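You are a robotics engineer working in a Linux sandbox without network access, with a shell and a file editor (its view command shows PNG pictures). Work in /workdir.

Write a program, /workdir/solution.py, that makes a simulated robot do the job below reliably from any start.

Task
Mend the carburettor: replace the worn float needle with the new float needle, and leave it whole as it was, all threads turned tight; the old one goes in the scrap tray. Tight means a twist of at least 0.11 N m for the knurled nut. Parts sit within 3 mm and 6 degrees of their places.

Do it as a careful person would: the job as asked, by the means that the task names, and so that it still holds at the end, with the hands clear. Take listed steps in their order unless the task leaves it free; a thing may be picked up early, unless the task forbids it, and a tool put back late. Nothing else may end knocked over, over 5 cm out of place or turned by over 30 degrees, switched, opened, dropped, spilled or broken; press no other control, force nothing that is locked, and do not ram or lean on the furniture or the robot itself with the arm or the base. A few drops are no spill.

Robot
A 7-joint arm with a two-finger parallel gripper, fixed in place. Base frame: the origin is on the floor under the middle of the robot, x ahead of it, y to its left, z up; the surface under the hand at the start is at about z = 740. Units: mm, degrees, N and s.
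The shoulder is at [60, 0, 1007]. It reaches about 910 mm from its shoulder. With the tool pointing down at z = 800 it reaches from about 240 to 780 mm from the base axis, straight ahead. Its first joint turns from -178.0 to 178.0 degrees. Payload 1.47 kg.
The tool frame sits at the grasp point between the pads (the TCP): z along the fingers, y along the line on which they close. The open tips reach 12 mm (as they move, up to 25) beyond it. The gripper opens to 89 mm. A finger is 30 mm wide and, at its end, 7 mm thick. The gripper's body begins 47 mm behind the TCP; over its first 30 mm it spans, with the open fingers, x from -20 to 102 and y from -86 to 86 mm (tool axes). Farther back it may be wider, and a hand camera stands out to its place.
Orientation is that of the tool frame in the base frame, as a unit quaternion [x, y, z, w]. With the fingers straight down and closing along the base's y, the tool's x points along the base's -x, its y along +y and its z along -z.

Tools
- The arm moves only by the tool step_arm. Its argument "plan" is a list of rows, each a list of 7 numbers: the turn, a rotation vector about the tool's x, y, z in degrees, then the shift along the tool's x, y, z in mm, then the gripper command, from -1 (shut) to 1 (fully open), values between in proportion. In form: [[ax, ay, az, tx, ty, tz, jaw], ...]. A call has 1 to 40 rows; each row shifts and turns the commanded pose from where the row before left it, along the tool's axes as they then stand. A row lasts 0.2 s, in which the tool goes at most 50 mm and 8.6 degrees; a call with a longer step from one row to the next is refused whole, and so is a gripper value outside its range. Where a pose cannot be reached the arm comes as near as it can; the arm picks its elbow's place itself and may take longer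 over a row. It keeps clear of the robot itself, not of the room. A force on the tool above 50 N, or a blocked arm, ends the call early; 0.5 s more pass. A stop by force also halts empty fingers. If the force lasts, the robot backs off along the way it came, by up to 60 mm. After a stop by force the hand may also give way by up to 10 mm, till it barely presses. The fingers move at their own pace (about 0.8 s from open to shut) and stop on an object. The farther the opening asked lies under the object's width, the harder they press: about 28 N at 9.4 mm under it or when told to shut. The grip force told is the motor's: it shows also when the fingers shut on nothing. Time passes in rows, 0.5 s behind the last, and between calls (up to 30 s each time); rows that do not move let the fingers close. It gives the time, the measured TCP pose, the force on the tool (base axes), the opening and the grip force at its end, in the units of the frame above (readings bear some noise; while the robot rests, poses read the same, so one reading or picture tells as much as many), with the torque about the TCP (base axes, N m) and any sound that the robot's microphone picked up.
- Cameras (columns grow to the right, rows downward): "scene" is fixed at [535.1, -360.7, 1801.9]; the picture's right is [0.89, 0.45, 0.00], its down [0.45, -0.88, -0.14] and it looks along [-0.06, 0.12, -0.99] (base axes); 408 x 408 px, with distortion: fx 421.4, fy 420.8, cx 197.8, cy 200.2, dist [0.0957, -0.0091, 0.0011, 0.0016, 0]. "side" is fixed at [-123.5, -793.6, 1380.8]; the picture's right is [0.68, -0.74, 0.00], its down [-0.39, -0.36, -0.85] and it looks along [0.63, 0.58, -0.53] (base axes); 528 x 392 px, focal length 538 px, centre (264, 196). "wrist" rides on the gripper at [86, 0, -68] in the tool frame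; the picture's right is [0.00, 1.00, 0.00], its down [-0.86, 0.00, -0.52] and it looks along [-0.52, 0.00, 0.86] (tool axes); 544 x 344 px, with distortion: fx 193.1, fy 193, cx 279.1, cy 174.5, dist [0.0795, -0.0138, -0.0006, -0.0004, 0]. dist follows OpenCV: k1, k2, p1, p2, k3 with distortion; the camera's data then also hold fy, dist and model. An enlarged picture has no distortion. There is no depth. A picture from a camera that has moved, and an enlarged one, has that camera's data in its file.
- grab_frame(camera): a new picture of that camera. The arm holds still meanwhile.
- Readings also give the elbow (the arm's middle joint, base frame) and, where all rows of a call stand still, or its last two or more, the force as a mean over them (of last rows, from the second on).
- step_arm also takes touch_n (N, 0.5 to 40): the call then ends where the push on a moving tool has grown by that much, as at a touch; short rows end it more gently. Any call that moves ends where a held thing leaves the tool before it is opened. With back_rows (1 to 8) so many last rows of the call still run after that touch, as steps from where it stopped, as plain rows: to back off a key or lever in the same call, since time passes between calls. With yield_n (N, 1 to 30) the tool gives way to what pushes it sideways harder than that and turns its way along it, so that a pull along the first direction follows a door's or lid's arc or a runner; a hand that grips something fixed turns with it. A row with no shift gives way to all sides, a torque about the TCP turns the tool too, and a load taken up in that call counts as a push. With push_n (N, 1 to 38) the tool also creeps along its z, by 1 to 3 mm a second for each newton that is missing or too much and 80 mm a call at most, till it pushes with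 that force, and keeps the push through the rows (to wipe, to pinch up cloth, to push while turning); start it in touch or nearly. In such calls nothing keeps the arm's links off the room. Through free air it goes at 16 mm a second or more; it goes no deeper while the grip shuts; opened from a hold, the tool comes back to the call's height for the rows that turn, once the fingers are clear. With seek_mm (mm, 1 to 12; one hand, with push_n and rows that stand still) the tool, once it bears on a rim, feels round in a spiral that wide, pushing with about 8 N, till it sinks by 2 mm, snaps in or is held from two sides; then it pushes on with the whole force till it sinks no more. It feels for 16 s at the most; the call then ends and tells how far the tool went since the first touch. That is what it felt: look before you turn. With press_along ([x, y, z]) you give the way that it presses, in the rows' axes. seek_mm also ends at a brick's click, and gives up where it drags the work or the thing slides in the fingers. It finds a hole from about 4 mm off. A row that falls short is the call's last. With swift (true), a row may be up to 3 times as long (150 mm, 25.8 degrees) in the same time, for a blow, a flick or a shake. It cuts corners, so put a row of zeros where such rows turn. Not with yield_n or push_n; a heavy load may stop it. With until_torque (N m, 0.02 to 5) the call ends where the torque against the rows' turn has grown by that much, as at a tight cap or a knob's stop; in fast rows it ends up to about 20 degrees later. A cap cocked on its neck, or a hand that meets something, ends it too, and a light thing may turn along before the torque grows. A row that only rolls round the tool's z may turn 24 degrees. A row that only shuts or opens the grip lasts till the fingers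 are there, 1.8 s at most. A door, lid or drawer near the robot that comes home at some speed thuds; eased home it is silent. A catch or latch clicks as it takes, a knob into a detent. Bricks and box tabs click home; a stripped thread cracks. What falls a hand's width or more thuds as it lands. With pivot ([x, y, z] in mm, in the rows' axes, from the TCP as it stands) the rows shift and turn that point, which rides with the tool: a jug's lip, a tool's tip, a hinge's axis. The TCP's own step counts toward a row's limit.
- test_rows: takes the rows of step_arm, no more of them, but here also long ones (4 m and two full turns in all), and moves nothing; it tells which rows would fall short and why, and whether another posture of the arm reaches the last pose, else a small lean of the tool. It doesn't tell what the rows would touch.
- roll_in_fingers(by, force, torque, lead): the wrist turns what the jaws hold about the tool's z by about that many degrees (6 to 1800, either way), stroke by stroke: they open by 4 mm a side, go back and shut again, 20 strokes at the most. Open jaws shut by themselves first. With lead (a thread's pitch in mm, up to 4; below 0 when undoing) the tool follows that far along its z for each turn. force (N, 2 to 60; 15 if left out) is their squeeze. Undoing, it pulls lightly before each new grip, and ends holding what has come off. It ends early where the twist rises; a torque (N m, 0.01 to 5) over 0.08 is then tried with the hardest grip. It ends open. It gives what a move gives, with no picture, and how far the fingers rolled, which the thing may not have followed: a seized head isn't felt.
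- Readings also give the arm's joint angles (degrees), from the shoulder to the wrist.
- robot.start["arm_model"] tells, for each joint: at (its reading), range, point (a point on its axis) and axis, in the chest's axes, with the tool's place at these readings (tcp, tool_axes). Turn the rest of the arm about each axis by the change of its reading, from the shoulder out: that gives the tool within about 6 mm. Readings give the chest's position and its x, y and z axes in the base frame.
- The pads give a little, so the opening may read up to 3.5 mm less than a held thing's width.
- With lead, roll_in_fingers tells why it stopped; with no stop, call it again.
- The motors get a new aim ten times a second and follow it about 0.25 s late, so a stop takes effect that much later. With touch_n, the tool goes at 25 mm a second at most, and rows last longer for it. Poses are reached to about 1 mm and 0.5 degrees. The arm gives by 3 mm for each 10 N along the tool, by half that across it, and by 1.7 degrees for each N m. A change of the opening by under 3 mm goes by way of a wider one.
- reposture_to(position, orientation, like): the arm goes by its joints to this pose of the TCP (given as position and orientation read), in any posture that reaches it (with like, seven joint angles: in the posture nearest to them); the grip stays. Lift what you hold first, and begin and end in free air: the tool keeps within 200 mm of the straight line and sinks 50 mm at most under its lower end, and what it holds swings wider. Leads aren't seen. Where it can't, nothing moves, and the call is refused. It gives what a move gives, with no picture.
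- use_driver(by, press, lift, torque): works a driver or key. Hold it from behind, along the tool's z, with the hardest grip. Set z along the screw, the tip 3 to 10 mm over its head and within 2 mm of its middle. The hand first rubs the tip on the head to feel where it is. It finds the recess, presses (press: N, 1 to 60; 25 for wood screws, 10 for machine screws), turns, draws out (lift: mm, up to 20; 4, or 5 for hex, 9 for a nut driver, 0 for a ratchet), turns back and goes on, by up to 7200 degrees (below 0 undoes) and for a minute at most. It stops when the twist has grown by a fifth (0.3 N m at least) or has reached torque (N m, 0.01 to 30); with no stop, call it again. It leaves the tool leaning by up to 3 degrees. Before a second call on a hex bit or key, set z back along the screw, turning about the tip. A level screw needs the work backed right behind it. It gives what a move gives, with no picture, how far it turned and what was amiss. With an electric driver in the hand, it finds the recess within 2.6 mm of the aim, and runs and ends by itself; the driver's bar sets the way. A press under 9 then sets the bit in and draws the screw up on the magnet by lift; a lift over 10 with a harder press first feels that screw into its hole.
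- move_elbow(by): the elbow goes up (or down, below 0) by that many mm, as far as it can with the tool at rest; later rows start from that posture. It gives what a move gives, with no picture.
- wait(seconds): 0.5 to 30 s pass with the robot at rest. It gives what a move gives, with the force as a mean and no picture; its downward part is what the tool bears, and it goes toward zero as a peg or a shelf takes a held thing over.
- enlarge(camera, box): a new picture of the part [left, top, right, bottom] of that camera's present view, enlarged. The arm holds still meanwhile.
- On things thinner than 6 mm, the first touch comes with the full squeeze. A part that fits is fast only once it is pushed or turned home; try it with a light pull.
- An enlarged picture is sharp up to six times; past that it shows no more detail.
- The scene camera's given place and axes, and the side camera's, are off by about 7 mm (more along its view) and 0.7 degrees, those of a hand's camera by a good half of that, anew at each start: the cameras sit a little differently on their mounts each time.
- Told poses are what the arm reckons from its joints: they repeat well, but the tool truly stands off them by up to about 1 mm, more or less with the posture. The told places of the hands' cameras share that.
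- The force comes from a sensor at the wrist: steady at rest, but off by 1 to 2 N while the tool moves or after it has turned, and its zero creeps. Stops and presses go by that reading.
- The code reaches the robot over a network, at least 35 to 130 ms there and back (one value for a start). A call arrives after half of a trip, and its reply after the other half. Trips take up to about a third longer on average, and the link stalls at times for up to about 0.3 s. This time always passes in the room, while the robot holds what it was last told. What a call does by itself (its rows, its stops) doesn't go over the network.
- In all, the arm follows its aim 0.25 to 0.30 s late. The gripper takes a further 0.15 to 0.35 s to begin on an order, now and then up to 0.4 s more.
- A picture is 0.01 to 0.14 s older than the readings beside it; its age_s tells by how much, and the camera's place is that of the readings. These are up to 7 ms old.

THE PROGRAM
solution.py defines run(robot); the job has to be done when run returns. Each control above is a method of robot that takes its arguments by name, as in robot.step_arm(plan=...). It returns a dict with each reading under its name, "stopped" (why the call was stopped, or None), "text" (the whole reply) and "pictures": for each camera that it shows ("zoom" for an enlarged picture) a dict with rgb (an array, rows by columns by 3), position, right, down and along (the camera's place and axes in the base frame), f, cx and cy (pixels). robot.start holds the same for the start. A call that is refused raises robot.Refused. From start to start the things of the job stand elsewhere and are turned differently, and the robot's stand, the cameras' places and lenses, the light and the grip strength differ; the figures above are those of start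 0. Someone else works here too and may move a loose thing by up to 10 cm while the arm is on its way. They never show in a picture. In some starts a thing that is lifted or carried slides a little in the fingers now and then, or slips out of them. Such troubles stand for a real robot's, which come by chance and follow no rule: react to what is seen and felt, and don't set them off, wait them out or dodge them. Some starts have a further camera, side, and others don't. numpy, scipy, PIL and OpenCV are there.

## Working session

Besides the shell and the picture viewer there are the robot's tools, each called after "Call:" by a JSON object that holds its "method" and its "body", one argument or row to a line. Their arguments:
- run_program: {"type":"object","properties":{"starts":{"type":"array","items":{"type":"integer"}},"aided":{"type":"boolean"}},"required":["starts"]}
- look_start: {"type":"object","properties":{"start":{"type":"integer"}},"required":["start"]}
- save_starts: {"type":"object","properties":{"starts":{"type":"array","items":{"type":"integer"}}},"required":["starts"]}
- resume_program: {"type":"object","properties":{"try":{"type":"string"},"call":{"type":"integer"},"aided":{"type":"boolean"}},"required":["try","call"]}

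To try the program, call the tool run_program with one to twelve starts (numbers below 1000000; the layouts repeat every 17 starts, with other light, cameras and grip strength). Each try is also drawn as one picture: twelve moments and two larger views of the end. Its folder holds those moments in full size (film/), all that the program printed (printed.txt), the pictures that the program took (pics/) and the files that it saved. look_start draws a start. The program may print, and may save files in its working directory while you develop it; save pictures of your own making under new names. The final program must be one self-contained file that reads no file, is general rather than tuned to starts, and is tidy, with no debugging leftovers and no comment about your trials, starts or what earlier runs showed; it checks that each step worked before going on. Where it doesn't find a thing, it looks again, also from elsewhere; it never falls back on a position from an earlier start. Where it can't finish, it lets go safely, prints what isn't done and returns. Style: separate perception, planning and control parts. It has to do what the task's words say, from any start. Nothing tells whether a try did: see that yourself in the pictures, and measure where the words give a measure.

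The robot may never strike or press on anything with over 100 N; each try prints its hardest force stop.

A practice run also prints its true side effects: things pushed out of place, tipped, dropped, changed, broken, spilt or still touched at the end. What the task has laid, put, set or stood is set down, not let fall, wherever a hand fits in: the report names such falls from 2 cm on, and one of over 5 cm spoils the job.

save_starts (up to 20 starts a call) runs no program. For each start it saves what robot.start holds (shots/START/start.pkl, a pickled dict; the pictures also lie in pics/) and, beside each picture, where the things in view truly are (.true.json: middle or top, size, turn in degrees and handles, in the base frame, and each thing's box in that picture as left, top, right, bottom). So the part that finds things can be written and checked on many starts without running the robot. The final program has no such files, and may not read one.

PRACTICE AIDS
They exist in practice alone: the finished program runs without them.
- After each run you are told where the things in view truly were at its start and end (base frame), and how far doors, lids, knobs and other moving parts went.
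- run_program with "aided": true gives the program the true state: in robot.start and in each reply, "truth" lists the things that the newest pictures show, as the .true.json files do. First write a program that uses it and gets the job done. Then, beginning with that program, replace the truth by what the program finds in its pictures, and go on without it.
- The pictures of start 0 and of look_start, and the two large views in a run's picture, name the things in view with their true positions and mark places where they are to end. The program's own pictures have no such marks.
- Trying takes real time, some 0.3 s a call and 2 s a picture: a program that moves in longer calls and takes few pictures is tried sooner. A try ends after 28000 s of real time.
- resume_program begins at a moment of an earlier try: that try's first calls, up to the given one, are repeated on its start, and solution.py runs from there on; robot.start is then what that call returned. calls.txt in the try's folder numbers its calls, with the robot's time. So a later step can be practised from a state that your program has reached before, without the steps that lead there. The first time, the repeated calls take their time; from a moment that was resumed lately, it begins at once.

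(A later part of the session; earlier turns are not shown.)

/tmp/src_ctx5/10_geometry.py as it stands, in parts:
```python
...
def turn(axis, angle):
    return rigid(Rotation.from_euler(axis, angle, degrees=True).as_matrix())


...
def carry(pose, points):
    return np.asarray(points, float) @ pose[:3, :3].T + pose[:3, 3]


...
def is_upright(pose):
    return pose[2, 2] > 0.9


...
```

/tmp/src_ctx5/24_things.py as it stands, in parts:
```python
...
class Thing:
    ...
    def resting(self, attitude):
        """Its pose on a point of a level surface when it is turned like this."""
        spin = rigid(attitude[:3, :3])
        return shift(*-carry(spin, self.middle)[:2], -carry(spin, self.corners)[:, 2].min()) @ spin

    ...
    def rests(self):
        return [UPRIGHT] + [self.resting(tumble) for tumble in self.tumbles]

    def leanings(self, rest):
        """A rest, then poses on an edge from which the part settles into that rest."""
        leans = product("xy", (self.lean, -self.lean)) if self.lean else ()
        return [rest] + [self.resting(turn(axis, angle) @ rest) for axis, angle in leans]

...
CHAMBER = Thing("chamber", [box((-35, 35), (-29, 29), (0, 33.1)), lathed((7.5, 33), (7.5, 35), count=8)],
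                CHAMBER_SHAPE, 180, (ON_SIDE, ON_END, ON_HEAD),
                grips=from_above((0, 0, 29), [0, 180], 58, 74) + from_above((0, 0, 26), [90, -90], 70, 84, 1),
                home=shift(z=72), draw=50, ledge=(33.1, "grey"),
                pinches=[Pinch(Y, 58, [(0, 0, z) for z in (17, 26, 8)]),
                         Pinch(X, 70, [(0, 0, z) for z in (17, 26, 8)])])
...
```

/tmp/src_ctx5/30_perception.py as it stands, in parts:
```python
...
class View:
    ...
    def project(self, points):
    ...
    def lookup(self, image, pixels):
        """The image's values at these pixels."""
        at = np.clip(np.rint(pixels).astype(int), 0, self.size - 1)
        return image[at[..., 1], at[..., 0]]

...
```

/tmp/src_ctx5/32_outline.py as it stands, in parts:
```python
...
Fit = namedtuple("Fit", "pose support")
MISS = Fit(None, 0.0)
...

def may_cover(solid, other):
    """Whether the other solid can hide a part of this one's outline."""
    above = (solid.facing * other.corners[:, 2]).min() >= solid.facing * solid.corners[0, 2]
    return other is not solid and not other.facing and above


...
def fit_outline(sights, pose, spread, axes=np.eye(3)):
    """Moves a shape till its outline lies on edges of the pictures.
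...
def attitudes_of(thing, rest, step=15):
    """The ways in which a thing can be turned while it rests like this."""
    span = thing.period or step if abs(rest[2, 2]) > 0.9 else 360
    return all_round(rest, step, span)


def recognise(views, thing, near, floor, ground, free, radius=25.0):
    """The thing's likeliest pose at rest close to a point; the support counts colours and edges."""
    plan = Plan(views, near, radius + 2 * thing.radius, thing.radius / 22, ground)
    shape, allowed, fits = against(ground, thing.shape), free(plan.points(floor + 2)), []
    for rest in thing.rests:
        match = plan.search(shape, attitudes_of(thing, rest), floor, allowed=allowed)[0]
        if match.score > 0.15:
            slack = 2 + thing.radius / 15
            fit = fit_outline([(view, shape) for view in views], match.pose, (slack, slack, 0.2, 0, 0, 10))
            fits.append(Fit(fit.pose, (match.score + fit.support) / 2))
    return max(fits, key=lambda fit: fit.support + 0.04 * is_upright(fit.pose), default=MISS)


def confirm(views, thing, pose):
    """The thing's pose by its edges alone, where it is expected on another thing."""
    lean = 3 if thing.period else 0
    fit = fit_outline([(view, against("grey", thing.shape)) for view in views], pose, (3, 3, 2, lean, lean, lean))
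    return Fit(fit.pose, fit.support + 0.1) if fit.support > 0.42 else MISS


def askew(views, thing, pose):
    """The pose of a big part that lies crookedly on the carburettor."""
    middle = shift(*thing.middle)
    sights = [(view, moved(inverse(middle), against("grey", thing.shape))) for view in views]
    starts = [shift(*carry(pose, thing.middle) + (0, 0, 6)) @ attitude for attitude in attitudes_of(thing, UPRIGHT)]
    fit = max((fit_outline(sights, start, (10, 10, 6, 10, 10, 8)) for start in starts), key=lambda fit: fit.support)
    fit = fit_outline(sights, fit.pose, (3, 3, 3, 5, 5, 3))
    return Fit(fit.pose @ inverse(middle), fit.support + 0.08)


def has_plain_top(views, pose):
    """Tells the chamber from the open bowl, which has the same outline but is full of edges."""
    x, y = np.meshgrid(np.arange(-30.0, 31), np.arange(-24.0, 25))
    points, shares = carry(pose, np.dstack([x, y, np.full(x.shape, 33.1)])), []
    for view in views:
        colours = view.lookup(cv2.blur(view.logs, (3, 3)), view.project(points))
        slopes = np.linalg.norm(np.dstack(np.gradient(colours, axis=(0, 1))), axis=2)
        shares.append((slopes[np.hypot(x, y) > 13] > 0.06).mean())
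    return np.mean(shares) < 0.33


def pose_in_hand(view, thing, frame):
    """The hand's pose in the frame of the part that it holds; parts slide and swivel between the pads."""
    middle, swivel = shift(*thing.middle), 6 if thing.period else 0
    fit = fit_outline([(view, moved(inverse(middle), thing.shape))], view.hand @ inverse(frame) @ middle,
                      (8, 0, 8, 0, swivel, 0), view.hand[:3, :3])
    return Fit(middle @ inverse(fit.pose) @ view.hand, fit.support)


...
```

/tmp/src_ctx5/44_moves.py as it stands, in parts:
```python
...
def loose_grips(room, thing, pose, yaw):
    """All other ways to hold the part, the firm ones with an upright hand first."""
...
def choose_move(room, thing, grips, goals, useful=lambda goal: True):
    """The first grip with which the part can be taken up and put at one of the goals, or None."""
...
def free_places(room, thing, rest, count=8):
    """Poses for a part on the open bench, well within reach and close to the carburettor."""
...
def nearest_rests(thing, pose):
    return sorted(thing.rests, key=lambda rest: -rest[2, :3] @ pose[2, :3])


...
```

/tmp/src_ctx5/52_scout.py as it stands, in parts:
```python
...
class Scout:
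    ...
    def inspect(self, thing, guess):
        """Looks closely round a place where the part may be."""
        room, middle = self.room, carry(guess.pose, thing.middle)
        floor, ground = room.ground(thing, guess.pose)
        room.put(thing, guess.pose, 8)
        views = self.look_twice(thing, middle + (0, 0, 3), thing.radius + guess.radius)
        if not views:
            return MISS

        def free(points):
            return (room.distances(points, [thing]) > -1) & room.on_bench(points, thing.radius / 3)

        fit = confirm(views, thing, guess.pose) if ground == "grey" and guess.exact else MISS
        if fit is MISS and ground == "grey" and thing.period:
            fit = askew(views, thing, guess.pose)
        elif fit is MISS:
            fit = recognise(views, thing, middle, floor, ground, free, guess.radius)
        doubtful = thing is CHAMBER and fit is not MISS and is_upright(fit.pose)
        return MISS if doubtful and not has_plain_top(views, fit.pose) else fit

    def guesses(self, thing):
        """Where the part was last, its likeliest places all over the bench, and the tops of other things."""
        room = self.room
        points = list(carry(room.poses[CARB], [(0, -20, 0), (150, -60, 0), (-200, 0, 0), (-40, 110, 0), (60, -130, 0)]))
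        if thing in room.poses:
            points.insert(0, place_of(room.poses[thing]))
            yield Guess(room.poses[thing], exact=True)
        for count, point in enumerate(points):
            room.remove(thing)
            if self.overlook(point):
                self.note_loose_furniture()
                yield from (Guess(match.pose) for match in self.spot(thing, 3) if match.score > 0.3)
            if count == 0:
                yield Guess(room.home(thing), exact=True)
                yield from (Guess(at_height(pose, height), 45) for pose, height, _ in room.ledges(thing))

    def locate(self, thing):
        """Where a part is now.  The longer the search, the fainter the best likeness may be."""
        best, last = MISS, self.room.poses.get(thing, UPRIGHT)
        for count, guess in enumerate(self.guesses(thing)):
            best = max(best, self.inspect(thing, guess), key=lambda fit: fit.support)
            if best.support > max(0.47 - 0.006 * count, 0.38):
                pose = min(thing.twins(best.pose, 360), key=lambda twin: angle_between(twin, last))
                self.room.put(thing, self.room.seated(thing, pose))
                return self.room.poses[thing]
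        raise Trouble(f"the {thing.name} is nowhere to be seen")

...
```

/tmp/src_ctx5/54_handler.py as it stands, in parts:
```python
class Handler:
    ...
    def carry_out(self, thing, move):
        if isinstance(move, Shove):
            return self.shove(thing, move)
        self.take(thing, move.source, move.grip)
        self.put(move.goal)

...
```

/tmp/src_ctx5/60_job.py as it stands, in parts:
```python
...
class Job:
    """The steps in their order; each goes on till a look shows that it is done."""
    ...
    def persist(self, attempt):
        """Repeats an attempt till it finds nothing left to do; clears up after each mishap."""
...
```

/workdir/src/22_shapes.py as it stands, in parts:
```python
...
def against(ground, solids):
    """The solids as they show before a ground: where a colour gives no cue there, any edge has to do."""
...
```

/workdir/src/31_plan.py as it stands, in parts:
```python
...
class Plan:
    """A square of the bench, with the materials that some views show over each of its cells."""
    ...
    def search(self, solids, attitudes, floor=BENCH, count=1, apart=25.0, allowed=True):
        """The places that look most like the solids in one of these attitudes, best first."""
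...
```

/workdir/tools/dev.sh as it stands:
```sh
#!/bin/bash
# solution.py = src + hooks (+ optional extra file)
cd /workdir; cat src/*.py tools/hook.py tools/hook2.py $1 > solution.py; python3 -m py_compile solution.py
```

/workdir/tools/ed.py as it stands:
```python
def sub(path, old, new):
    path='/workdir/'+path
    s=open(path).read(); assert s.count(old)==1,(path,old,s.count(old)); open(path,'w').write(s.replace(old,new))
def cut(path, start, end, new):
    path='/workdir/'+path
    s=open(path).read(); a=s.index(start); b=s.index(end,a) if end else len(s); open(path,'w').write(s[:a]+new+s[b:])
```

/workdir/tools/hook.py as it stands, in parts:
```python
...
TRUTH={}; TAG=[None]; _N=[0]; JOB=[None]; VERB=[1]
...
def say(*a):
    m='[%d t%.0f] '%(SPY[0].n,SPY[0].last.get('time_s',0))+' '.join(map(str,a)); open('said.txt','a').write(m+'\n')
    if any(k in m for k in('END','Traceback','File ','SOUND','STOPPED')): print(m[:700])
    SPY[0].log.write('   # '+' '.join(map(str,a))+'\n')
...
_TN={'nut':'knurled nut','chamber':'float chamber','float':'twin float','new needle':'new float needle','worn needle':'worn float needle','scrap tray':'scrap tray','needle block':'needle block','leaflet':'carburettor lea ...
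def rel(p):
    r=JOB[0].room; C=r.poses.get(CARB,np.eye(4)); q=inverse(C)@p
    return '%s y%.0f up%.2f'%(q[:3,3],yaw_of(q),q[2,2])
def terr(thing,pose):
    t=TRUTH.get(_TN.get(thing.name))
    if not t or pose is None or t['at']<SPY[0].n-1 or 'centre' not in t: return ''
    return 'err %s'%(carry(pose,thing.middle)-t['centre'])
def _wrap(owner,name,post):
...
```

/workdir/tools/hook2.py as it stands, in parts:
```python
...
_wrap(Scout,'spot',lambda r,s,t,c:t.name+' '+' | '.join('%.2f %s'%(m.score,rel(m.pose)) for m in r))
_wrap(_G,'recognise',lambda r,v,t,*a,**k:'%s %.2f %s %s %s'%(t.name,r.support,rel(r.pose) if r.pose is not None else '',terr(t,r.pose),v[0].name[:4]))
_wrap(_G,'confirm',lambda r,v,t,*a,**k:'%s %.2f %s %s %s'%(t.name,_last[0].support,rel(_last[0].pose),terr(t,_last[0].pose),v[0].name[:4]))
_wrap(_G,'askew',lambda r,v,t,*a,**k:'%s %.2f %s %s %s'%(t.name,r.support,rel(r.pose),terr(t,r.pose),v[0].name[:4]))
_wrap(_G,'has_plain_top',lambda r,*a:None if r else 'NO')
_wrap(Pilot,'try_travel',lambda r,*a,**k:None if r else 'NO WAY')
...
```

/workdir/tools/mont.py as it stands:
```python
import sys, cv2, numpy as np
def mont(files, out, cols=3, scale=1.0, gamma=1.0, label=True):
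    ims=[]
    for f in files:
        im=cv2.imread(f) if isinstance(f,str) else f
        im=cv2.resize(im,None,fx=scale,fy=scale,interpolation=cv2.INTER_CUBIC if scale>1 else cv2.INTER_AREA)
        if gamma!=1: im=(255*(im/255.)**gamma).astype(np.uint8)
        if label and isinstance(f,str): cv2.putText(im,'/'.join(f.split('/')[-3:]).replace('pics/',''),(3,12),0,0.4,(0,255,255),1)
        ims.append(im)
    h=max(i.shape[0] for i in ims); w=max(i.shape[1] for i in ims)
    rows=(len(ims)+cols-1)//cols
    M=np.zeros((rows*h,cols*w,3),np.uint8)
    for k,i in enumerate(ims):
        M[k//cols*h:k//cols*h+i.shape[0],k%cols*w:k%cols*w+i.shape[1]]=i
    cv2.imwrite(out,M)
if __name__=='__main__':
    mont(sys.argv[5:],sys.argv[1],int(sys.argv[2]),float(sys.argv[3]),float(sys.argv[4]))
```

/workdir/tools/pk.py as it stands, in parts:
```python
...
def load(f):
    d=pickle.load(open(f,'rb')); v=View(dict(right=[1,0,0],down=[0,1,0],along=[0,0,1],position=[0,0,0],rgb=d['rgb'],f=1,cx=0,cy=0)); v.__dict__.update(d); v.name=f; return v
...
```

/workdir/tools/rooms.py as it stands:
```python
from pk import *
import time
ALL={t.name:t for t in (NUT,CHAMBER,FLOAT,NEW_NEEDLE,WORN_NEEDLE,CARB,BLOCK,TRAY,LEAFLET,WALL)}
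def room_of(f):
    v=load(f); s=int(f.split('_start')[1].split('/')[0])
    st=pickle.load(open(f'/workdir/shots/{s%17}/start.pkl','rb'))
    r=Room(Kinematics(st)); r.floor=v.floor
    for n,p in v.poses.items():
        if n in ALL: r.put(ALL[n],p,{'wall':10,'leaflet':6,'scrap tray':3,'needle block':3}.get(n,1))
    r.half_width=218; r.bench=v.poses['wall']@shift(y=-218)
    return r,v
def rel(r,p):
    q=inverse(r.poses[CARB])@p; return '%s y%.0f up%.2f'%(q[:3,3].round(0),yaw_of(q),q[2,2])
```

```bash
cd /workdir && sed -n 48,50p src/10_geometry.py && python3 - <<'E'
import sys; sys.path.insert(0,'tools')
from ed import *
cut('src/32_outline.py','def recognise(','def confirm(','''def recognise(views, thing, near, floor, ground, free, radius):
    """The thing's likely poses at rest close to a point; their support counts colours and edges."""
    plan = Plan(views, near, radius + 2 * thing.radius, thing.radius / 22, ground)
    shape, allowed, matches = against(ground, thing.shape), free(plan.points(floor + 2)), []
    for rest in thing.rests:
        matches += plan.search(shape, attitudes_of(thing, rest), floor, allowed=allowed)
        if abs(rest[2, 2]) < 0.9:
            matches += plan.search(shape, [thing.resting(turn("z", 180) @ matches[-1].pose)], floor, allowed=allowed)
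    slack = 2 + thing.radius / 15
    for match in matches:
        if match.score > 0.15:
            fit = fit_outline([(view, shape) for view in views], match.pose, (slack, slack, 0.2, 0, 0, 10))
            yield Fit(fit.pose, (match.score + fit.support) / 2)


''')
cut('src/32_outline.py','def has_plain_top(','def pose_in_hand(','''def is_plausible(views, thing, pose):
    """The chamber's top is plain; its hollow side and the open bowl have the same outline but are full of edges."""
    if thing is not CHAMBER or abs(pose[2, 2]) < 0.9:
        return True
    x, y = np.meshgrid(np.arange(-30.0, 31), np.arange(-24.0, 25))
    points, shares = carry(pose, np.dstack([x, y, np.full(x.shape, 33.1 * is_upright(pose))])), []
    for view in views:
        colours = view.lookup(cv2.blur(view.logs, (3, 3)), view.project(points))
        slopes = np.linalg.norm(np.dstack(np.gradient(colours, axis=(0, 1))), axis=2)
        shares.append((slopes[np.hypot(x, y) > 13] > 0.06).mean())
    return (np.mean(shares) < 0.2) == is_upright(pose)


''')
cut('src/52_scout.py','''        fit = confirm(views, thing, guess.pose) if ground''','''    def guesses(''','''        fits = confirm(views, thing, guess.pose) if ground == "grey" and guess.exact else []
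        if not fits and ground == "grey" and thing.period:
            fits = [askew(views, thing, guess.pose)]
        fits = fits or recognise(views, thing, middle, floor, ground, free, guess.radius)
        return likeliest(fit for fit in fits if is_plausible(views, thing, fit.pose))

''')
sub('src/52_scout.py','best = max(best, self.inspect(thing, guess), key=lambda fit: fit.support)','best = likeliest([best, self.inspect(thing, guess)])')
sub('src/32_outline.py','''    return Fit(fit.pose, fit.support + 0.1) if fit.support > 0.42 else MISS''','''    return [Fit(fit.pose, fit.support + 0.1)] if fit.support > 0.42 else []''')
sub('src/32_outline.py','''"""The thing's pose by its edges alone, where it is expected on another thing."""''','''"""The thing's pose by its edges alone, where it is expected on another thing, in a list; or none."""''')
sub('src/32_outline.py','''def may_cover(''','''def likeliest(fits):
    return max(fits, key=lambda fit: fit.support, default=MISS)


def may_cover(''')
sub('src/32_outline.py','''max((fit_outline(sights, start, (10, 10, 6, 10, 10, 8)) for start in starts), key=lambda fit: fit.support)''','''likeliest(fit_outline(sights, start, (10, 10, 6, 10, 10, 8)) for start in starts)''')
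cut('tools/hook2.py',"_wrap(_G,'recognise'","_wrap(_G,'confirm'",'''_rc=recognise
def recognise(v,t,*a,**k):
    fits=sorted(_rc(v,t,*a,**k),key=lambda f:-f.support); r=likeliest(fits); tr=TRUTH.get(_TN.get(t.name),{})
    say('recognise %s %.2f %s %s true tilt %s next %s %s'%(t.name,r.support,rel(r.pose) if fits else '',terr(t,r.pose),tr.get('tilt'),'%.2f/%.0f'%(fits[1].support,fits[1].pose[2,2]) if len(fits)>1 else '-',v[0].name[:4])); return fits
''')
sub('tools/hook2.py',"'has_plain_top'","'is_plausible'")
E
cat > tools/tumble.py <<'E'

# ---- dev experiment: parts are laid on their sides or heads after they come off
import random as _rnd
_to=Job.take_off; _done=set()
def _take_off(s,thing):
    _to(s,thing)
    if thing in _done: return
    _done.add(thing); rnd=_rnd.Random(int(1000*s.eyes.mount[:3,3].sum())+len(_done)); k=rnd.randrange(1,len(thing.rests)+1); k=min(k,len(thing.rests)-1)
    target=thing.rests[k]; say('TUMBLE',thing.name,'to rest',k)
    def attempt():
        pose=s.scout.locate(thing); now=pose[2,:3]@target[2,:3]
        if now>0.9: return True
        for rest in nearest_rests(thing,target):
            if rest[2,:3]@target[2,:3]>now+0.4:
                for lean in thing.leanings(rest):
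                    m=choose_move(s.room,thing,loose_grips(s.room,thing,pose,s.arm.yaw),free_places(s.room,thing,lean))
                    if m: return s.handler.carry_out(thing,m)
        say('TUMBLE no move'); return True
    s.persist(attempt); say('TUMBLE done')
Job.take_off=_take_off
E
tools/dev.sh tools/tumble.py; cat tools/rep.py
```

```text
def is_upright(pose):
    return pose[2, 2] > 0.9

"""rep.py RUN [starts]: anomalies of each try"""
import sys,glob,re
run=sys.argv[1]
ds=sorted(glob.glob(f'/workdir/runs/{run}_start*'),key=lambda d:int(d.split('start')[1]))
for d in ds:
    s=d.split('start')[1]
    if sys.argv[2:] and s not in sys.argv[2:]: continue
    try: L=open(d+'/said.txt').read().splitlines()
    except Exception: print(s,'no said'); continue
    out=[]; last=None
    for l in L:
        b=l.split('] ',1)[-1]; n=l[1:].split()[0] if l.startswith('[') else ''
        t=None
        if b.startswith('RAISE'): t=re.sub(r"RAISE in (\w+) \w+\('(.*)'\)",r'!\1:\2',b).replace('the arm stopped: stopped in','').replace('; the commanded pose is now the measured one','').replace('the ','')[:70]
        elif b.startswith(('askew','shove','SABO','try_travel','has_plain','SOUND','NEG')): t=b[:60]
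        elif b.startswith('spot') and int(n)>25: t='spot'
        elif b.startswith(('recognise','confirm')):
            m=re.match(r'(\w+) ([a-z ]+) ([\d.]+)',b); e=re.search(r'err \[(.*?)\]',b)
            err=max(abs(float(x)) for x in e.group(1).split()[:2]) if e else 0
            if float(m.group(3))<0.48: t='%s%s'%(m.group(1)[0],m.group(3)[1:])
            elif err>2.2: t='%s %s %s ERR%.0f'%(m.group(1)[0],m.group(2),m.group(3),err)
            elif ' up1.00' not in b and float(re.search(r'up(-?[\d.]+)',b).group(1))<0.98: t='%s %s'%(m.group(2),re.search(r'up-?[\d.]+',b).group(0))
        elif b.startswith('lower') and abs(float(b.split()[-1]))>2.3: t='short %s %s'%(b.split('[')[0][6:].strip(),b.split()[-1])
        elif b.startswith('tip_astray') and float(b.split()[1])>1.2: t=b[:15]
        elif b.startswith('END'): t=b
        elif 'Traceback' in b or 'Error' in b: t=b[:100]
        if t and t!=last: out.append((n+':' if t[0] in '!aSs' else '')+t)
        if t: last=t
    st=[l for l in open(d+'/printed.txt') if l.startswith(('Stopped','The hand is not'))]
    print('==',s,'L%d'%(int(s)%17),L[-1].split(']')[0][1:],'|',' | '.join(out)[:1100],' '.join(x[:90] for x in st))
```

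```bash
cd /workdir && sed -i "s/'has_plain'/'is_plaus','TUMBLE'/" tools/rep.py && tools/dev.sh tools/tumble.py && echo ok
```

```text
ok
```

Call:
{"method": "run_program", "body": {
  "starts": [100,101,102,105],
  "aided": true
}}

```text
start 100: the program ran to its end; ended at 938 s after 482 calls; force stops 0; side effects: none; picture: runs/025_start100/film.png
truly, at the start (base frame, mm): new float needle middle [334.0, -54.0, 750.0], turned -119.0 degrees; float chamber middle [405.0, -185.0, 829.0], turned -90.0 degrees; knurled nut middle [405.0, -185.0, 854.0], turned -90.0 degrees; carb scrap top [375.0, -385.0, 744.0], turned -90.0 degrees; needle block middle [455.0, -15.0, 750.0], turned -90.0 degrees
truly, at the end (base frame, mm): float chamber middle [405.0, -184.0, 829.0], turned -90.0 degrees; knurled nut middle [405.0, -185.0, 854.0], turned -3.0 degrees; worn float needle middle [374.0, -383.0, 754.0], turned -120.0 degrees; carb scrap top [375.0, -385.0, 744.0], turned -90.0 degrees; needle block middle [455.0, -15.0, 750.0], turned -90.0 degrees; scrap tray middle [375.0, -385.0, 752.0], turned -90.0 degrees; carburettor leaflet middle [543.0, -500.0, 873.0], turned -92.0 degrees
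[482 t938] END cpu 66 j3max 139 j7max 168

start 101: the program ran to its end; ended at 1272 s after 638 calls; force stops 0; side effects: none; picture: runs/025_start101/film.png
truly, at the start (base frame, mm): float chamber middle [559.0, 297.0, 829.0], turned -45.0 degrees; knurled nut middle [559.0, 297.0, 854.0], turned -45.0 degrees; carb scrap top [642.0, 371.0, 744.0], turned 53.0 degrees; needle block middle [474.0, 453.0, 750.0], turned -45.0 degrees
truly, at the end (base frame, mm): float chamber middle [559.0, 297.0, 829.0], turned 135.0 degrees; knurled nut middle [559.0, 297.0, 854.0], turned 180.0 degrees; worn float needle middle [640.0, 369.0, 754.0], turned -6.0 degrees; carb scrap top [642.0, 371.0, 744.0], turned 53.0 degrees; scrap tray middle [642.0, 371.0, 752.0], turned 53.0 degrees; needle block middle [474.0, 453.0, 750.0], turned -45.0 degrees; carburettor leaflet middle [877.0, 142.0, 873.0], turned -50.0 degrees
[557 t1120] step_arm STOPPED: stopped in row 9: the held thing left the tool; the commanded pose is now the measured one
Trying again: the arm stopped: stopped in row 9: the held thing left the tool; the commanded pose is now the measured one.
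[638 t1272] END cpu 111 j3max 67 j7max 159

start 102: the program ran to its end; ended at 953 s after 470 calls; force stops 0; side effects: none; picture: runs/025_start102/film.png
truly, at the start (base frame, mm): float chamber middle [455.0, -135.0, 829.0], turned -90.0 degrees; knurled nut middle [455.0, -135.0, 854.0], turned -90.0 degrees; carb scrap top [550.0, -158.0, 744.0], turned -91.0 degrees; needle block middle [505.0, 35.0, 750.0], turned -90.0 degrees; scrap tray middle [550.0, -158.0, 752.0], turned -91.0 degrees
truly, at the end (base frame, mm): float chamber middle [455.0, -135.0, 829.0], turned -90.0 degrees; knurled nut middle [455.0, -135.0, 854.0], turned 8.0 degrees; worn float needle middle [550.0, -144.0, 754.0], turned -121.0 degrees; carb scrap top [550.0, -158.0, 744.0], turned -91.0 degrees; scrap tray middle [550.0, -158.0, 752.0], turned -91.0 degrees; needle block middle [505.0, 35.0, 750.0], turned -90.0 degrees; carburettor leaflet middle [585.0, -465.0, 873.0], turned -93.0 degrees
[470 t953] END cpu 51 j3max 55 j7max 166

start 105: the program ran to its end; ended at 938 s after 488 calls; force stops 0; side effects: none; picture: runs/025_start105/film.png
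truly, at the start (base frame, mm): new float needle middle [472.0, 432.0, 750.0], turned -162.0 degrees; float chamber middle [523.0, 191.0, 829.0], turned -45.0 degrees; knurled nut middle [523.0, 191.0, 854.0], turned -45.0 degrees; carb scrap top [578.0, 289.0, 744.0], turned 62.0 degrees; scrap tray middle [578.0, 289.0, 752.0], turned 62.0 degrees; needle block middle [438.0, 346.0, 750.0], turned -45.0 degrees; carburettor leaflet middle [804.0, -32.0, 873.0], turned -62.0 degrees
truly, at the end (base frame, mm): twin float middle [480.0, 95.0, 752.0], turned -90.0 degrees; float chamber middle [353.0, 256.0, 757.0], turned 120.0 degrees; knurled nut middle [422.0, 127.0, 751.0], turned 29.0 degrees; worn float needle middle [535.0, 180.0, 822.0], turned -45.0 degrees; carb scrap top [578.0, 289.0, 744.0], turned 62.0 degrees; carburettor leaflet middle [804.0, -32.0, 873.0], turned -62.0 degrees; scrap tray middle [578.0, 289.0, 752.0], turned 62.0 degrees; needle block middle [438.0, 346.0, 750.0], turned -45.0 degrees
Stopped: too many tries went wrong. Not done: take the float out; put the worn needle in the scrap tray; put the new needle in; put the float back; put the chamber back; screw the nut tight.
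[488 t938] END cpu 80 j3max 55 j7max 163
```

```bash
cd /workdir && for s in 100 101 102 105; do echo == $s; grep -E "TUMBLE|recognise (nut|cham|float)|take (nut|cham|float)|lower (nut|cham|float)|RAISE|plaus" runs/025_start$s/said.txt | sed -E 's/^\[([0-9]+) t[0-9]+\]/\1/; s/recognise/rec/; s/ +/ /g; s/\[[^]]*\] y/y/; s/true tilt/tt/' | awk '{printf "%s\n",$0}' | cut -c1-90 | head -44; done
```

```text
== 100
119 lower nut y150 up1.00 yaw 150 tilt 0 short -0.2
127 rec nut 0.68 y89 up1.00 err [-0.7 0.7 0.4] tt 0 next 0.52/-1 d031
127 TUMBLE nut to rest 2
131 rec nut 0.67 y92 up1.00 err [-0.5 0.3 0.3] tt 0 next 0.52/-1 d033
136 take nut yaw -28 tilt -10 op 21.6
141 lower nut y-180 up0.31 yaw 0 tilt 62 short -1.3
148 rec nut 0.59 y178 up0.00 err [ 0. -0.3 0.2] tt 90 next 0.53/1 d036
148 TUMBLE no move
148 TUMBLE done
157 take chamber yaw -180 tilt 0 op 57.9
161 lower chamber y-30 up1.00 yaw 150 tilt 0 short -0.2
169 rec chamber 0.62 y150 up1.00 err [-0.1 -0.1 0.6] tt 0 next 0.50/-1 d041
169 is_plausible NO
169 TUMBLE chamber to rest 1
175 rec chamber 0.62 y150 up1.00 err [-0.2 0. 0.5] tt 0 next 0.49/-1 d043
175 is_plausible NO
180 take chamber yaw 60 tilt -20 op 70.1
184 lower chamber y-60 up0.00 yaw 30 tilt 70 short 0.2
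190 rec chamber 0.61 y120 up0.00 err [ 1.1 -1.8 0.1] tt 90 next 0.56/0 d046
190 is_plausible NO
190 TUMBLE done
199 take float yaw 0 tilt 0 op 44.8
203 lower float y-30 up1.00 yaw -30 tilt 0 short -0.2
209 rec float 0.62 y-30 up1.00 err [-0.8 -0.1 0.1] tt 0 next 0.43/-1 d051
209 TUMBLE float to rest 3
213 rec float 0.63 y-30 up1.00 err [-0.6 0.3 0.1] tt 0 next 0.41/-1 d053
218 take float yaw 150 tilt 0 op 45.1
223 lower float y-180 up0.31 yaw 0 tilt 72 short -1.8
229 rec float 0.59 y179 up1.00 err [-1.1 0.2 0.2] tt 0 next 0.44/-1 d056
229 TUMBLE no move
229 TUMBLE done
289 rec float 0.60 y179 up1.00 err [-1. -0. 0.1] tt 0 next 0.39/-1 d073
295 take float yaw 179 tilt 0 op 44.8
300 lower float y0 up1.00 yaw 0 tilt 0 short 0.6
311 rec chamber 0.61 y120 up0.00 err [ 1.1 -2. 0.2] tt 90 next 0.57/0 d078
316 take chamber yaw 30 tilt -20 op 70.1
321 lower chamber y90 up1.00 yaw 0 tilt 70 short -5.8
329 rec chamber 0.64 y-90 up-1.00 err [-0.6 -0.4 0.4] tt 180 next 0.62/1 d081
329 is_plausible NO
336 take chamber yaw 180 tilt -20 op 70.1
342 lower chamber y90 up0.00 yaw 0 tilt 70 short 0.0
348 rec chamber 0.60 y90 up0.00 err [ 0.1 -0.4 -0. ] tt 90 next 0.56/0 d084
353 take chamber yaw 0 tilt -20 op 70.1
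358 lower chamber y90 up1.00 yaw 0 tilt 70 short -0.6
== 101
109 lower nut y135 up1.00 yaw 135 tilt 0 short 1.4
115 rec nut 0.70 y36 up1.00 err [-0.4 0.7 0.8] tt 0 next 0.51/-1 d022
115 TUMBLE nut to rest 2
119 rec nut 0.70 y43 up1.00 err [-0.6 0.7 0.8] tt 0 next 0.51/-1 d024
125 take nut yaw 133 tilt -10 op 21.6
131 lower nut y-45 up0.31 yaw 135 tilt 62 short -1.1
137 rec nut 0.65 y-43 up0.00 err [-0.6 0.5 0.5] tt 90 next 0.54/0 d027
143 take nut yaw 137 tilt -10 op 22.1
149 lower nut y135 up-0.95 yaw 135 tilt 62 short -0.2
155 rec nut 0.68 y39 up1.00 err [-0.6 1.3 -0. ] tt 180 next 0.66/-1 d030
160 take nut yaw 24 tilt -10 op 22.1
164 lower nut y165 up0.31 yaw -15 tilt 62 short -0.2
170 rec nut 0.67 y46 up1.00 err [-0.5 0.4 0.8] tt 0 next 0.48/-1 d033
176 take nut yaw 1 tilt -10 op 22.1
180 lower nut y165 up0.31 yaw -15 tilt 62 short -2.0
186 rec nut 0.65 y160 up0.00 err [-0.3 0.6 0.6] tt 90 next 0.53/1 d036
191 take nut yaw -20 tilt -10 op 22.1
196 lower nut y-15 up-0.95 yaw -15 tilt 62 short 1.3
202 rec nut 0.69 y46 up1.00 err [0.3 0.8 0. ] tt 180 next 0.67/-1 d039
207 take nut yaw 31 tilt -10 op 22.1
212 lower nut y-165 up0.31 yaw 15 tilt 62 short 0.0
218 rec nut 0.68 y46 up1.00 err [-0.6 0.3 0.7] tt 0 next 0.49/0 d042
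223 take nut yaw 121 tilt -10 op 22.1
227 lower nut y-45 up0.31 yaw 135 tilt 62 short -1.5
233 rec nut 0.65 y-45 up0.00 err [-0.6 0.3 0.6] tt 90 next 0.53/1 d045
238 take nut yaw 135 tilt -10 op 22.1
242 lower nut y135 up-0.95 yaw 135 tilt 62 short -0.2
248 rec nut 0.70 y44 up1.00 tt 162 next 0.66/-1 d048
253 take nut yaw 29 tilt -10 op 22.1
257 lower nut y165 up0.31 yaw -15 tilt 62 short 0.3
263 rec nut 0.68 y48 up1.00 err [-0.3 0.7 0.8] tt 0 next 0.48/0 d051
269 take nut yaw 3 tilt -10 op 22.1
273 lower nut y165 up0.31 yaw -15 tilt 62 short -1.1
279 rec nut 0.65 y157 up0.00 err [-0.2 0.4 0.6] tt 90 next 0.53/1 d054
284 take nut yaw -23 tilt -10 op 22.1
288 lower nut y-15 up-0.95 yaw -15 tilt 62 short -0.6
294 rec nut 0.67 y-139 up-1.00 err [-0.6 0.5 0.5] tt 180 next 0.67/1 d057
294 TUMBLE done
304 take chamber yaw 0 tilt 0 op 58.0
309 lower chamber y45 up1.00 yaw 45 tilt 0 short -0.6
315 rec chamber 0.63 y45 up1.00 err [-1. 0.1 0.9] tt 0 next 0.49/-1 d062
315 is_plausible NO
315 TUMBLE chamber to rest 1
319 rec chamber 0.63 y45 up1.00 err [-0.9 -0. 0.8] tt 0 next 0.49/-1 d064
== 102
109 lower nut y150 up1.00 yaw 150 tilt 0 short 0.7
115 rec nut 0.70 y86 up1.00 err [-0.2 0.6 0.5] tt 0 next 0.52/-1 d022
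115 TUMBLE nut to rest 1
119 rec nut 0.69 y90 up1.00 err [-0. 0.8 0.5] tt 0 next 0.52/-1 d024
124 take nut yaw -30 tilt -10 op 22.1
129 lower nut y-60 up0.31 yaw 120 tilt 62 short -0.8
135 rec nut 0.64 y-63 up0.00 err [-0. 0.2 0.2] tt 90 next 0.55/0 d027
135 TUMBLE done
144 take chamber yaw -180 tilt 0 op 58.1
148 lower chamber y-30 up1.00 yaw 150 tilt 0 short 0.4
154 rec chamber 0.63 y150 up1.00 err [-0.4 0.1 0.8] tt 0 next 0.50/-1 d032
154 is_plausible NO
154 TUMBLE chamber to rest 1
158 rec chamber 0.63 y150 up1.00 err [-0.4 0.1 0.8] tt 0 next 0.50/-1 d034
158 is_plausible NO
163 take chamber yaw 60 tilt -20 op 70.0
167 lower chamber y-60 up0.00 yaw 30 tilt 70 short -0.1
173 rec chamber 0.60 y120 up0.00 err [ 0.5 -1.1 0.1] tt 90 next 0.55/0 d037
173 is_plausible NO
173 TUMBLE done
182 take float yaw 0 tilt 0 op 44.9
186 lower float y-30 up1.00 yaw -30 tilt 0 short 0.6
192 rec float 0.64 y-29 up1.00 err [-0.6 0.7 0.2] tt 0 next 0.44/-1 d042
192 TUMBLE float to rest 5
196 rec float 0.64 y-29 up1.00 err [-0.6 0.2 0.3] tt 0 next 0.42/-1 d044
201 take float yaw 151 tilt -10 op 44.9
206 lower float y-30 up0.00 yaw 150 tilt 80 short -0.4
212 rec float 0.50 y-29 up0.00 err [-0.4 0.4 -0.2] tt 92 next 0.32/0 d047
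217 take float yaw 151 tilt -0 op 45.2
221 lower float y150 up-0.95 yaw 150 tilt 72 short -2.6
227 rec float 0.62 y150 up-1.00 err [-0.1 0.1 0.5] tt 180 next 0.44/1 d050
227 TUMBLE done
287 rec float 0.63 y150 up-1.00 err [0. 0.3 0.4] tt 180 next 0.42/1 d067
292 take float yaw 60 tilt -20 op 51.3
296 lower float y-150 up0.00 yaw 120 tilt 70 short 0.2
302 rec float 0.52 y-149 up0.00 err [-0.7 -0.2 0.8] tt 90 next 0.27/0 d070
307 take float yaw 121 tilt -20 op 50.7
311 lower float y-120 up1.00 yaw 150 tilt 70 short 0.6
317 rec float 0.62 y-121 up1.00 err [0.1 0.2 0.3] tt 0 next 0.40/-1 d073
322 take float yaw 59 tilt 0 op 45.2
327 lower float y-0 up1.00 yaw -180 tilt 0 short -0.8
341 rec chamber 0.63 y-60 up0.00 err [-0.4 0.3 0.2] tt 90 next 0.58/0 d078
341 is_plausible NO
348 take chamber yaw -150 tilt -20 op 70.0
== 105
104 lower nut y135 up1.00 yaw 135 tilt 0 short 0.5
110 rec nut 0.70 y42 up1.00 err [0.5 0.3 0.9] tt 0 next 0.53/-1 d022
110 TUMBLE nut to rest 1
114 rec nut 0.70 y42 up1.00 err [0.6 0.4 0.9] tt 0 next 0.53/-1 d024
119 take nut yaw 132 tilt -10 op 21.9
123 lower nut y-15 up0.31 yaw 165 tilt 62 short -1.8
131 rec nut 0.63 y-16 up0.00 err [-0.1 -0. 0.5] tt 90 next 0.55/0 d027
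131 TUMBLE done
146 take chamber yaw 0 tilt 0 op 57.9
152 lower chamber y-45 up1.00 yaw -45 tilt 0 short 0.5
162 rec chamber 0.63 y135 up1.00 err [-0.3 0.7 1.1] tt 0 next 0.49/-1 d032
162 is_plausible NO
162 TUMBLE chamber to rest 3
168 rec chamber 0.62 y135 up1.00 err [0. 0.5 1. ] tt 0 next 0.49/-1 d034
168 is_plausible NO
173 take chamber yaw 135 tilt -10 op 57.9
177 lower chamber y-45 up0.00 yaw 135 tilt 80 short -0.6
183 rec chamber 0.57 y135 up0.00 err [0.5 1.8 0.5] tt 90 next 0.52/0 d037
183 is_plausible NO
188 take chamber yaw -45 tilt -20 op 57.9
192 lower chamber y-15 up-1.00 yaw -15 tilt 70 short -2.6
198 rec chamber 0.65 y165 up1.00 err [ 0.2 -0.1 1. ] tt 0 next 0.51/-1 d040
198 is_plausible NO
203 take chamber yaw -15 tilt -10 op 57.9
207 lower chamber y135 up0.00 yaw -45 tilt 80 short -0.1
213 rec chamber 0.41 y45 up0.00 err [-3.4 -2.9 -5.5] tt 90 next 0.40/1 d043
213 is_plausible NO
229 rec chamber 0.59 y136 up0.00 err [0.8 0.3 0.4] tt 90 next 0.55/0 d052
229 is_plausible NO
236 take chamber yaw -44 tilt -20 op 57.9
241 lower chamber y-15 up-1.00 yaw -15 tilt 70 short -3.4
250 rec chamber 0.67 y-15 up-1.00 err [-0. 0.6 0.6] tt 180 next 0.64/1 d055
250 is_plausible NO
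250 TUMBLE done
261 take float yaw 0 tilt 0 op 44.7
267 lower float y-45 up1.00 yaw -45 tilt 0 short 0.1
277 rec float 0.60 y-44 up1.00 err [0.2 0.4 0.7] tt 0 next 0.42/-1 d060
277 TUMBLE float to rest 5
285 rec float 0.60 y-44 up1.00 err [0.5 0.1 0.6] tt 0 next 0.39/-1 d062
292 take float yaw 136 tilt 0 op 44.7
296 lower float y-45 up0.31 yaw 135 tilt 72 short -2.9
302 rec float 0.61 y-45 up1.00 err [-0.2 -0. 0.7] tt 0 next 0.44/-1 d065
307 take float yaw 135 tilt 0 op 45.3
311 lower float y-45 up0.31 yaw 135 tilt 72 short -2.8
```

```bash
cd /workdir && python3 tools/pk.py v/a.png 4 0.7 runs/025_start100/d04[67]* runs/025_start105/d03[78]* runs/025_start105/d04[34]* runs/025_start102/d03[78]* runs/025_start101/d03[01]* runs/025_start101/d03[34]*; awk '{print $1,$(NF-1),$NF}' runs/025_start100/log.txt | grep -c . ; python3 - <<'E'
import re
p=0
for l in open('/workdir/runs/025_start100/log.txt'):
    m=re.search(r' j\[\s*(-?[\d.]+)\s+(-?[\d.]+)',l)
    if m:
        j=float(m.group(1))
        if abs(j)>60 and abs(j-p)>8: print(l[:170].strip())
        p=j
E
```

```text
572
220 t428 step_arm follow<go<try_travel<g n17 {} p[ 523.9 -117.8  817.1] a[-90.1  71.9] F[ 0.4 -1.5  0.5] T[0.16, 0.01, -0.07] op45.1 g28 j[107.3  94. ]
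228 t444 step_arm follow<go<try_travel<g n15 {} p[ 495.  -121.6  864.9] a[-0.3 -0.2] F[-0.5  1.3 -0.6] T[-0.21, -0.05, 0.03] op56.8 g0 j[113.2 -26.4]
236 t464 step_arm follow<go<try_travel<g n15 {} p[ 407.4 -171.6  917.8] a[-90.2  -0. ] F[-0.7  1.4 -0.9] T[-0.21, -0.08, 0.02] op56.8 g0 j[128.2  78.9]
239 t468 step_arm follow<go<try_travel<g n9 {} p[ 404.6 -209.3  877.7] a[-90.  -0.] F[-0.9  1.5 -0.6] T[-0.22, -0.1, 0.02] op20.0 g0 j[118.1  69.2]
292 t571 step_arm follow<go<try_travel<g n16 {} p[ 524.3 -167.   802.9] a[89.2  0. ] F[-0.3  0.  -0.2] T[0.0, -0.05, 0.0] op56.8 g0 j[-122.4  -82.2]
299 t588 step_arm follow<feel<lower<g n16 {'touch_n': 3.0} p[ 405.2 -178.6  848.6] a[-90.   -0.2] F[-0.1 -0.1 -0.5] T[0.01, -0.03, 0.01] op44.8 g28 j[-104.9   45.4]
305 t598 step_arm follow<go<try_travel<g n16 {} p[ 375.5 -182.6  920.1] a[-0.2  0.1] F[ 0.7 -0.4 -0.1] T[0.07, 0.11, 0.0] op56.8 g0 j[-139.3  -44.3]
307 t603 step_arm follow<go<try_travel<g n18 {} p[467.4 117.5 865.3] a[-0.3  0. ] F[ 0.6 -0.5  0. ] T[0.08, 0.09, 0.0] op56.8 g0 j[-90.8  -4.6]
```

View /workdir/v/a.png

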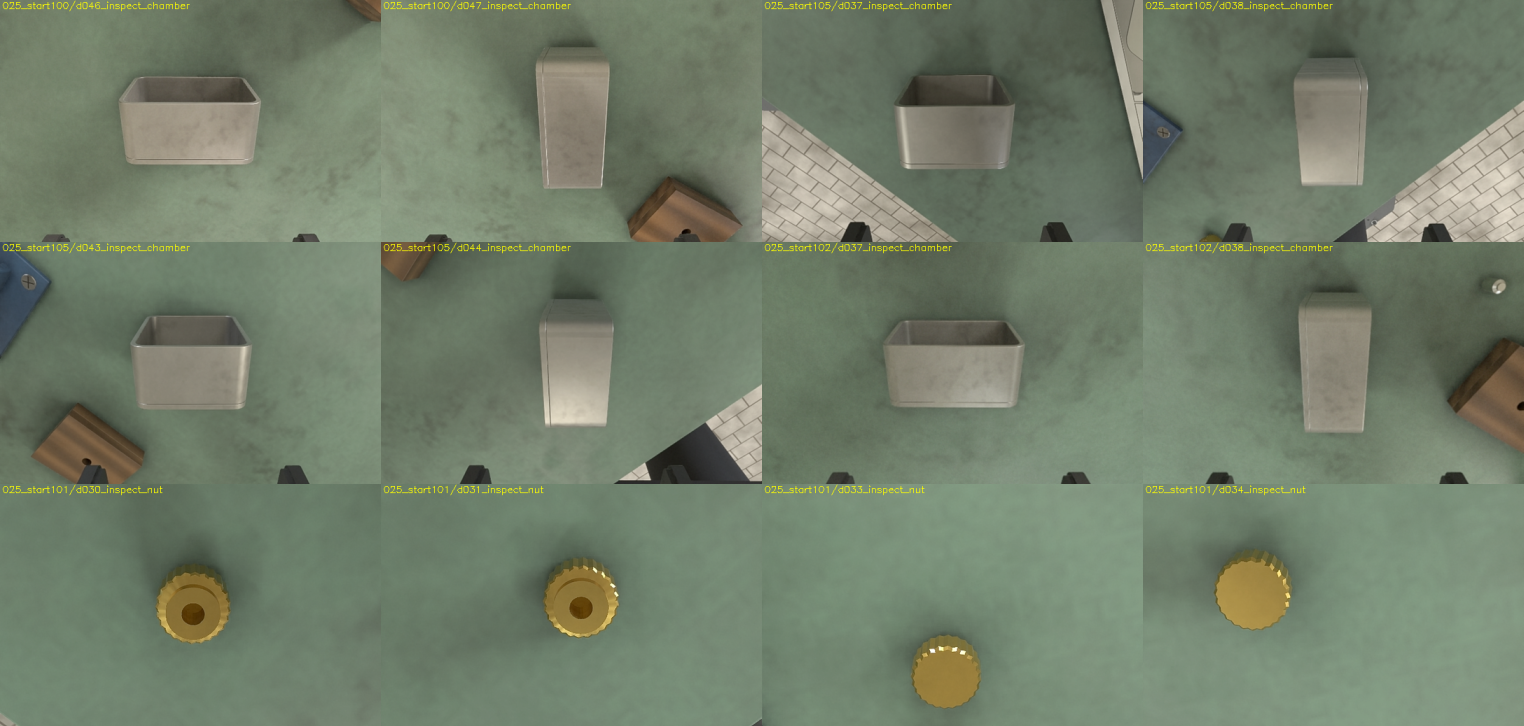

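```bash
cd /workdir && time python3 tools/t26.py 'chamber|nut' '025_*' | cut -c1-260; python3 - <<'E'
import pickle,numpy as np
for r in pickle.load(open('/tmp/att.pkl','rb')):
    if r[2]=='chamber' and r[4]==90: print(r[0][-3:],r[1],[[round(x,2) for x in o] for o in np.array(r[5]).tolist() if o[0]==90])
E
```

```text
close 25_start101 d030 nut bench 180 [[0.0, 0.68, 0.67, 1.43], [90.0, 0.48, 0.45, 5.14], [90.0, 0.46, 0.48, 4.44], [180.0, 0.66, 0.66, 1.37]]
close 25_start101 d039 nut bench 180 [[0.0, 0.69, 0.7, 0.84], [90.0, 0.48, 0.44, 4.58], [90.0, 0.46, 0.48, 4.41], [180.0, 0.67, 0.67, 1.24]]
close 25_start101 d057 nut bench 180 [[0.0, 0.67, 0.67, 0.37], [90.0, 0.47, 0.45, 4.69], [90.0, 0.45, 0.46, 4.3], [180.0, 0.65, 0.7, 0.87]]
close 25_start101 d124 nut bench 180 [[0.0, 0.68, 0.68, 0.55], [90.0, 0.48, 0.45, 4.68], [90.0, 0.46, 0.42, 4.36], [180.0, 0.65, 0.68, 0.77]]
('chamber', 'bench', 0) 12 min match/fit, margins w0 w.3 w1 [0.64 0.56 0.24 0.25 0.25] mean [0.67 0.59 0.26 0.26 0.26]
('chamber', 'bench', 90) 11 min match/fit, margins w0 w.3 w1 [0.53 0.51 0.14 0.17 0.21] mean [0.59 0.6  0.28 0.3  0.35]
('chamber', 'bench', 180) 3 min match/fit, margins w0 w.3 w1 [0.62 0.65 0.05 0.05 0.06] mean [0.66 0.67 0.07 0.07 0.08]
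('nut', 'bench', 0) 14 min match/fit, margins w0 w.3 w1 [0.64 0.67 0.18 0.24 0.3 ] mean [0.68 0.69 0.21 0.28 0.35]
('nut', 'bench', 90) 9 min match/fit, margins w0 w.3 w1 [0.54 0.63 0.17 0.17 0.12] mean [0.62 0.65 0.2  0.2  0.22]
('nut', 'bench', 180) 4 min match/fit, margins w0 w.3 w1 [ 0.65  0.66 -0.03 -0.04 -0.05] mean [ 0.66  0.68 -0.   -0.01 -0.03]
100 d046 [[90.0, 0.57, 0.56, 0.26], [90.0, 0.57, 0.65, 2.13], [90.0, 0.47, 0.32, 6.95], [90.0, 0.47, 0.36, 7.59]]
100 d078 [[90.0, 0.6, 0.54, 0.34], [90.0, 0.59, 0.62, 2.22], [90.0, 0.54, 0.39, 6.57], [90.0, 0.54, 0.33, 6.17]]
100 d084 [[90.0, 0.57, 0.55, 1.48], [90.0, 0.56, 0.64, 0.44], [90.0, 0.43, 0.36, 7.09], [90.0, 0.42, 0.3, 6.88]]
101 d067 [[90.0, 0.59, 0.51, 1.35], [90.0, 0.58, 0.59, 2.76], [90.0, 0.58, 0.19, 84.33], [90.0, 0.57, 0.19, 82.55]]
101 d110 [[90.0, 0.6, 0.58, 2.92], [90.0, 0.6, 0.5, 1.31], [90.0, 0.61, 0.17, 83.86], [90.0, 0.6, 0.21, 82.34]]
101 d116 [[90.0, 0.64, 0.5, 2.05], [90.0, 0.63, 0.59, 0.82], [90.0, 0.57, 0.2, 84.45], [90.0, 0.57, 0.2, 86.48]]
102 d037 [[90.0, 0.57, 0.53, 0.72], [90.0, 0.57, 0.62, 1.24], [90.0, 0.48, 0.32, 6.91], [90.0, 0.48, 0.34, 7.22]]
102 d078 [[90.0, 0.66, 0.6, 0.55], [90.0, 0.66, 0.51, 1.48], [90.0, 0.55, 0.32, 8.28], [90.0, 0.55, 0.38, 6.15]]
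105 d037 [[90.0, 0.5, 0.29, 6.21], [90.0, 0.5, 0.33, 6.91], [90.0, 0.54, 0.5, 0.72], [90.0, 0.53, 0.6, 1.88]]
105 d043 [[90.0, 0.5, 0.28, 6.47], [90.0, 0.5, 0.32, 7.11], [90.0, 0.54, 0.5, 0.85], [90.0, 0.53, 0.59, 1.28]]
105 d052 [[90.0, 0.6, 0.36, 7.37], [90.0, 0.59, 0.27, 8.73], [90.0, 0.67, 0.43, 1.84], [90.0, 0.66, 0.51, 0.92]]
real	0m32.484s
user	1m2.459s
sys	0m1.360s
```

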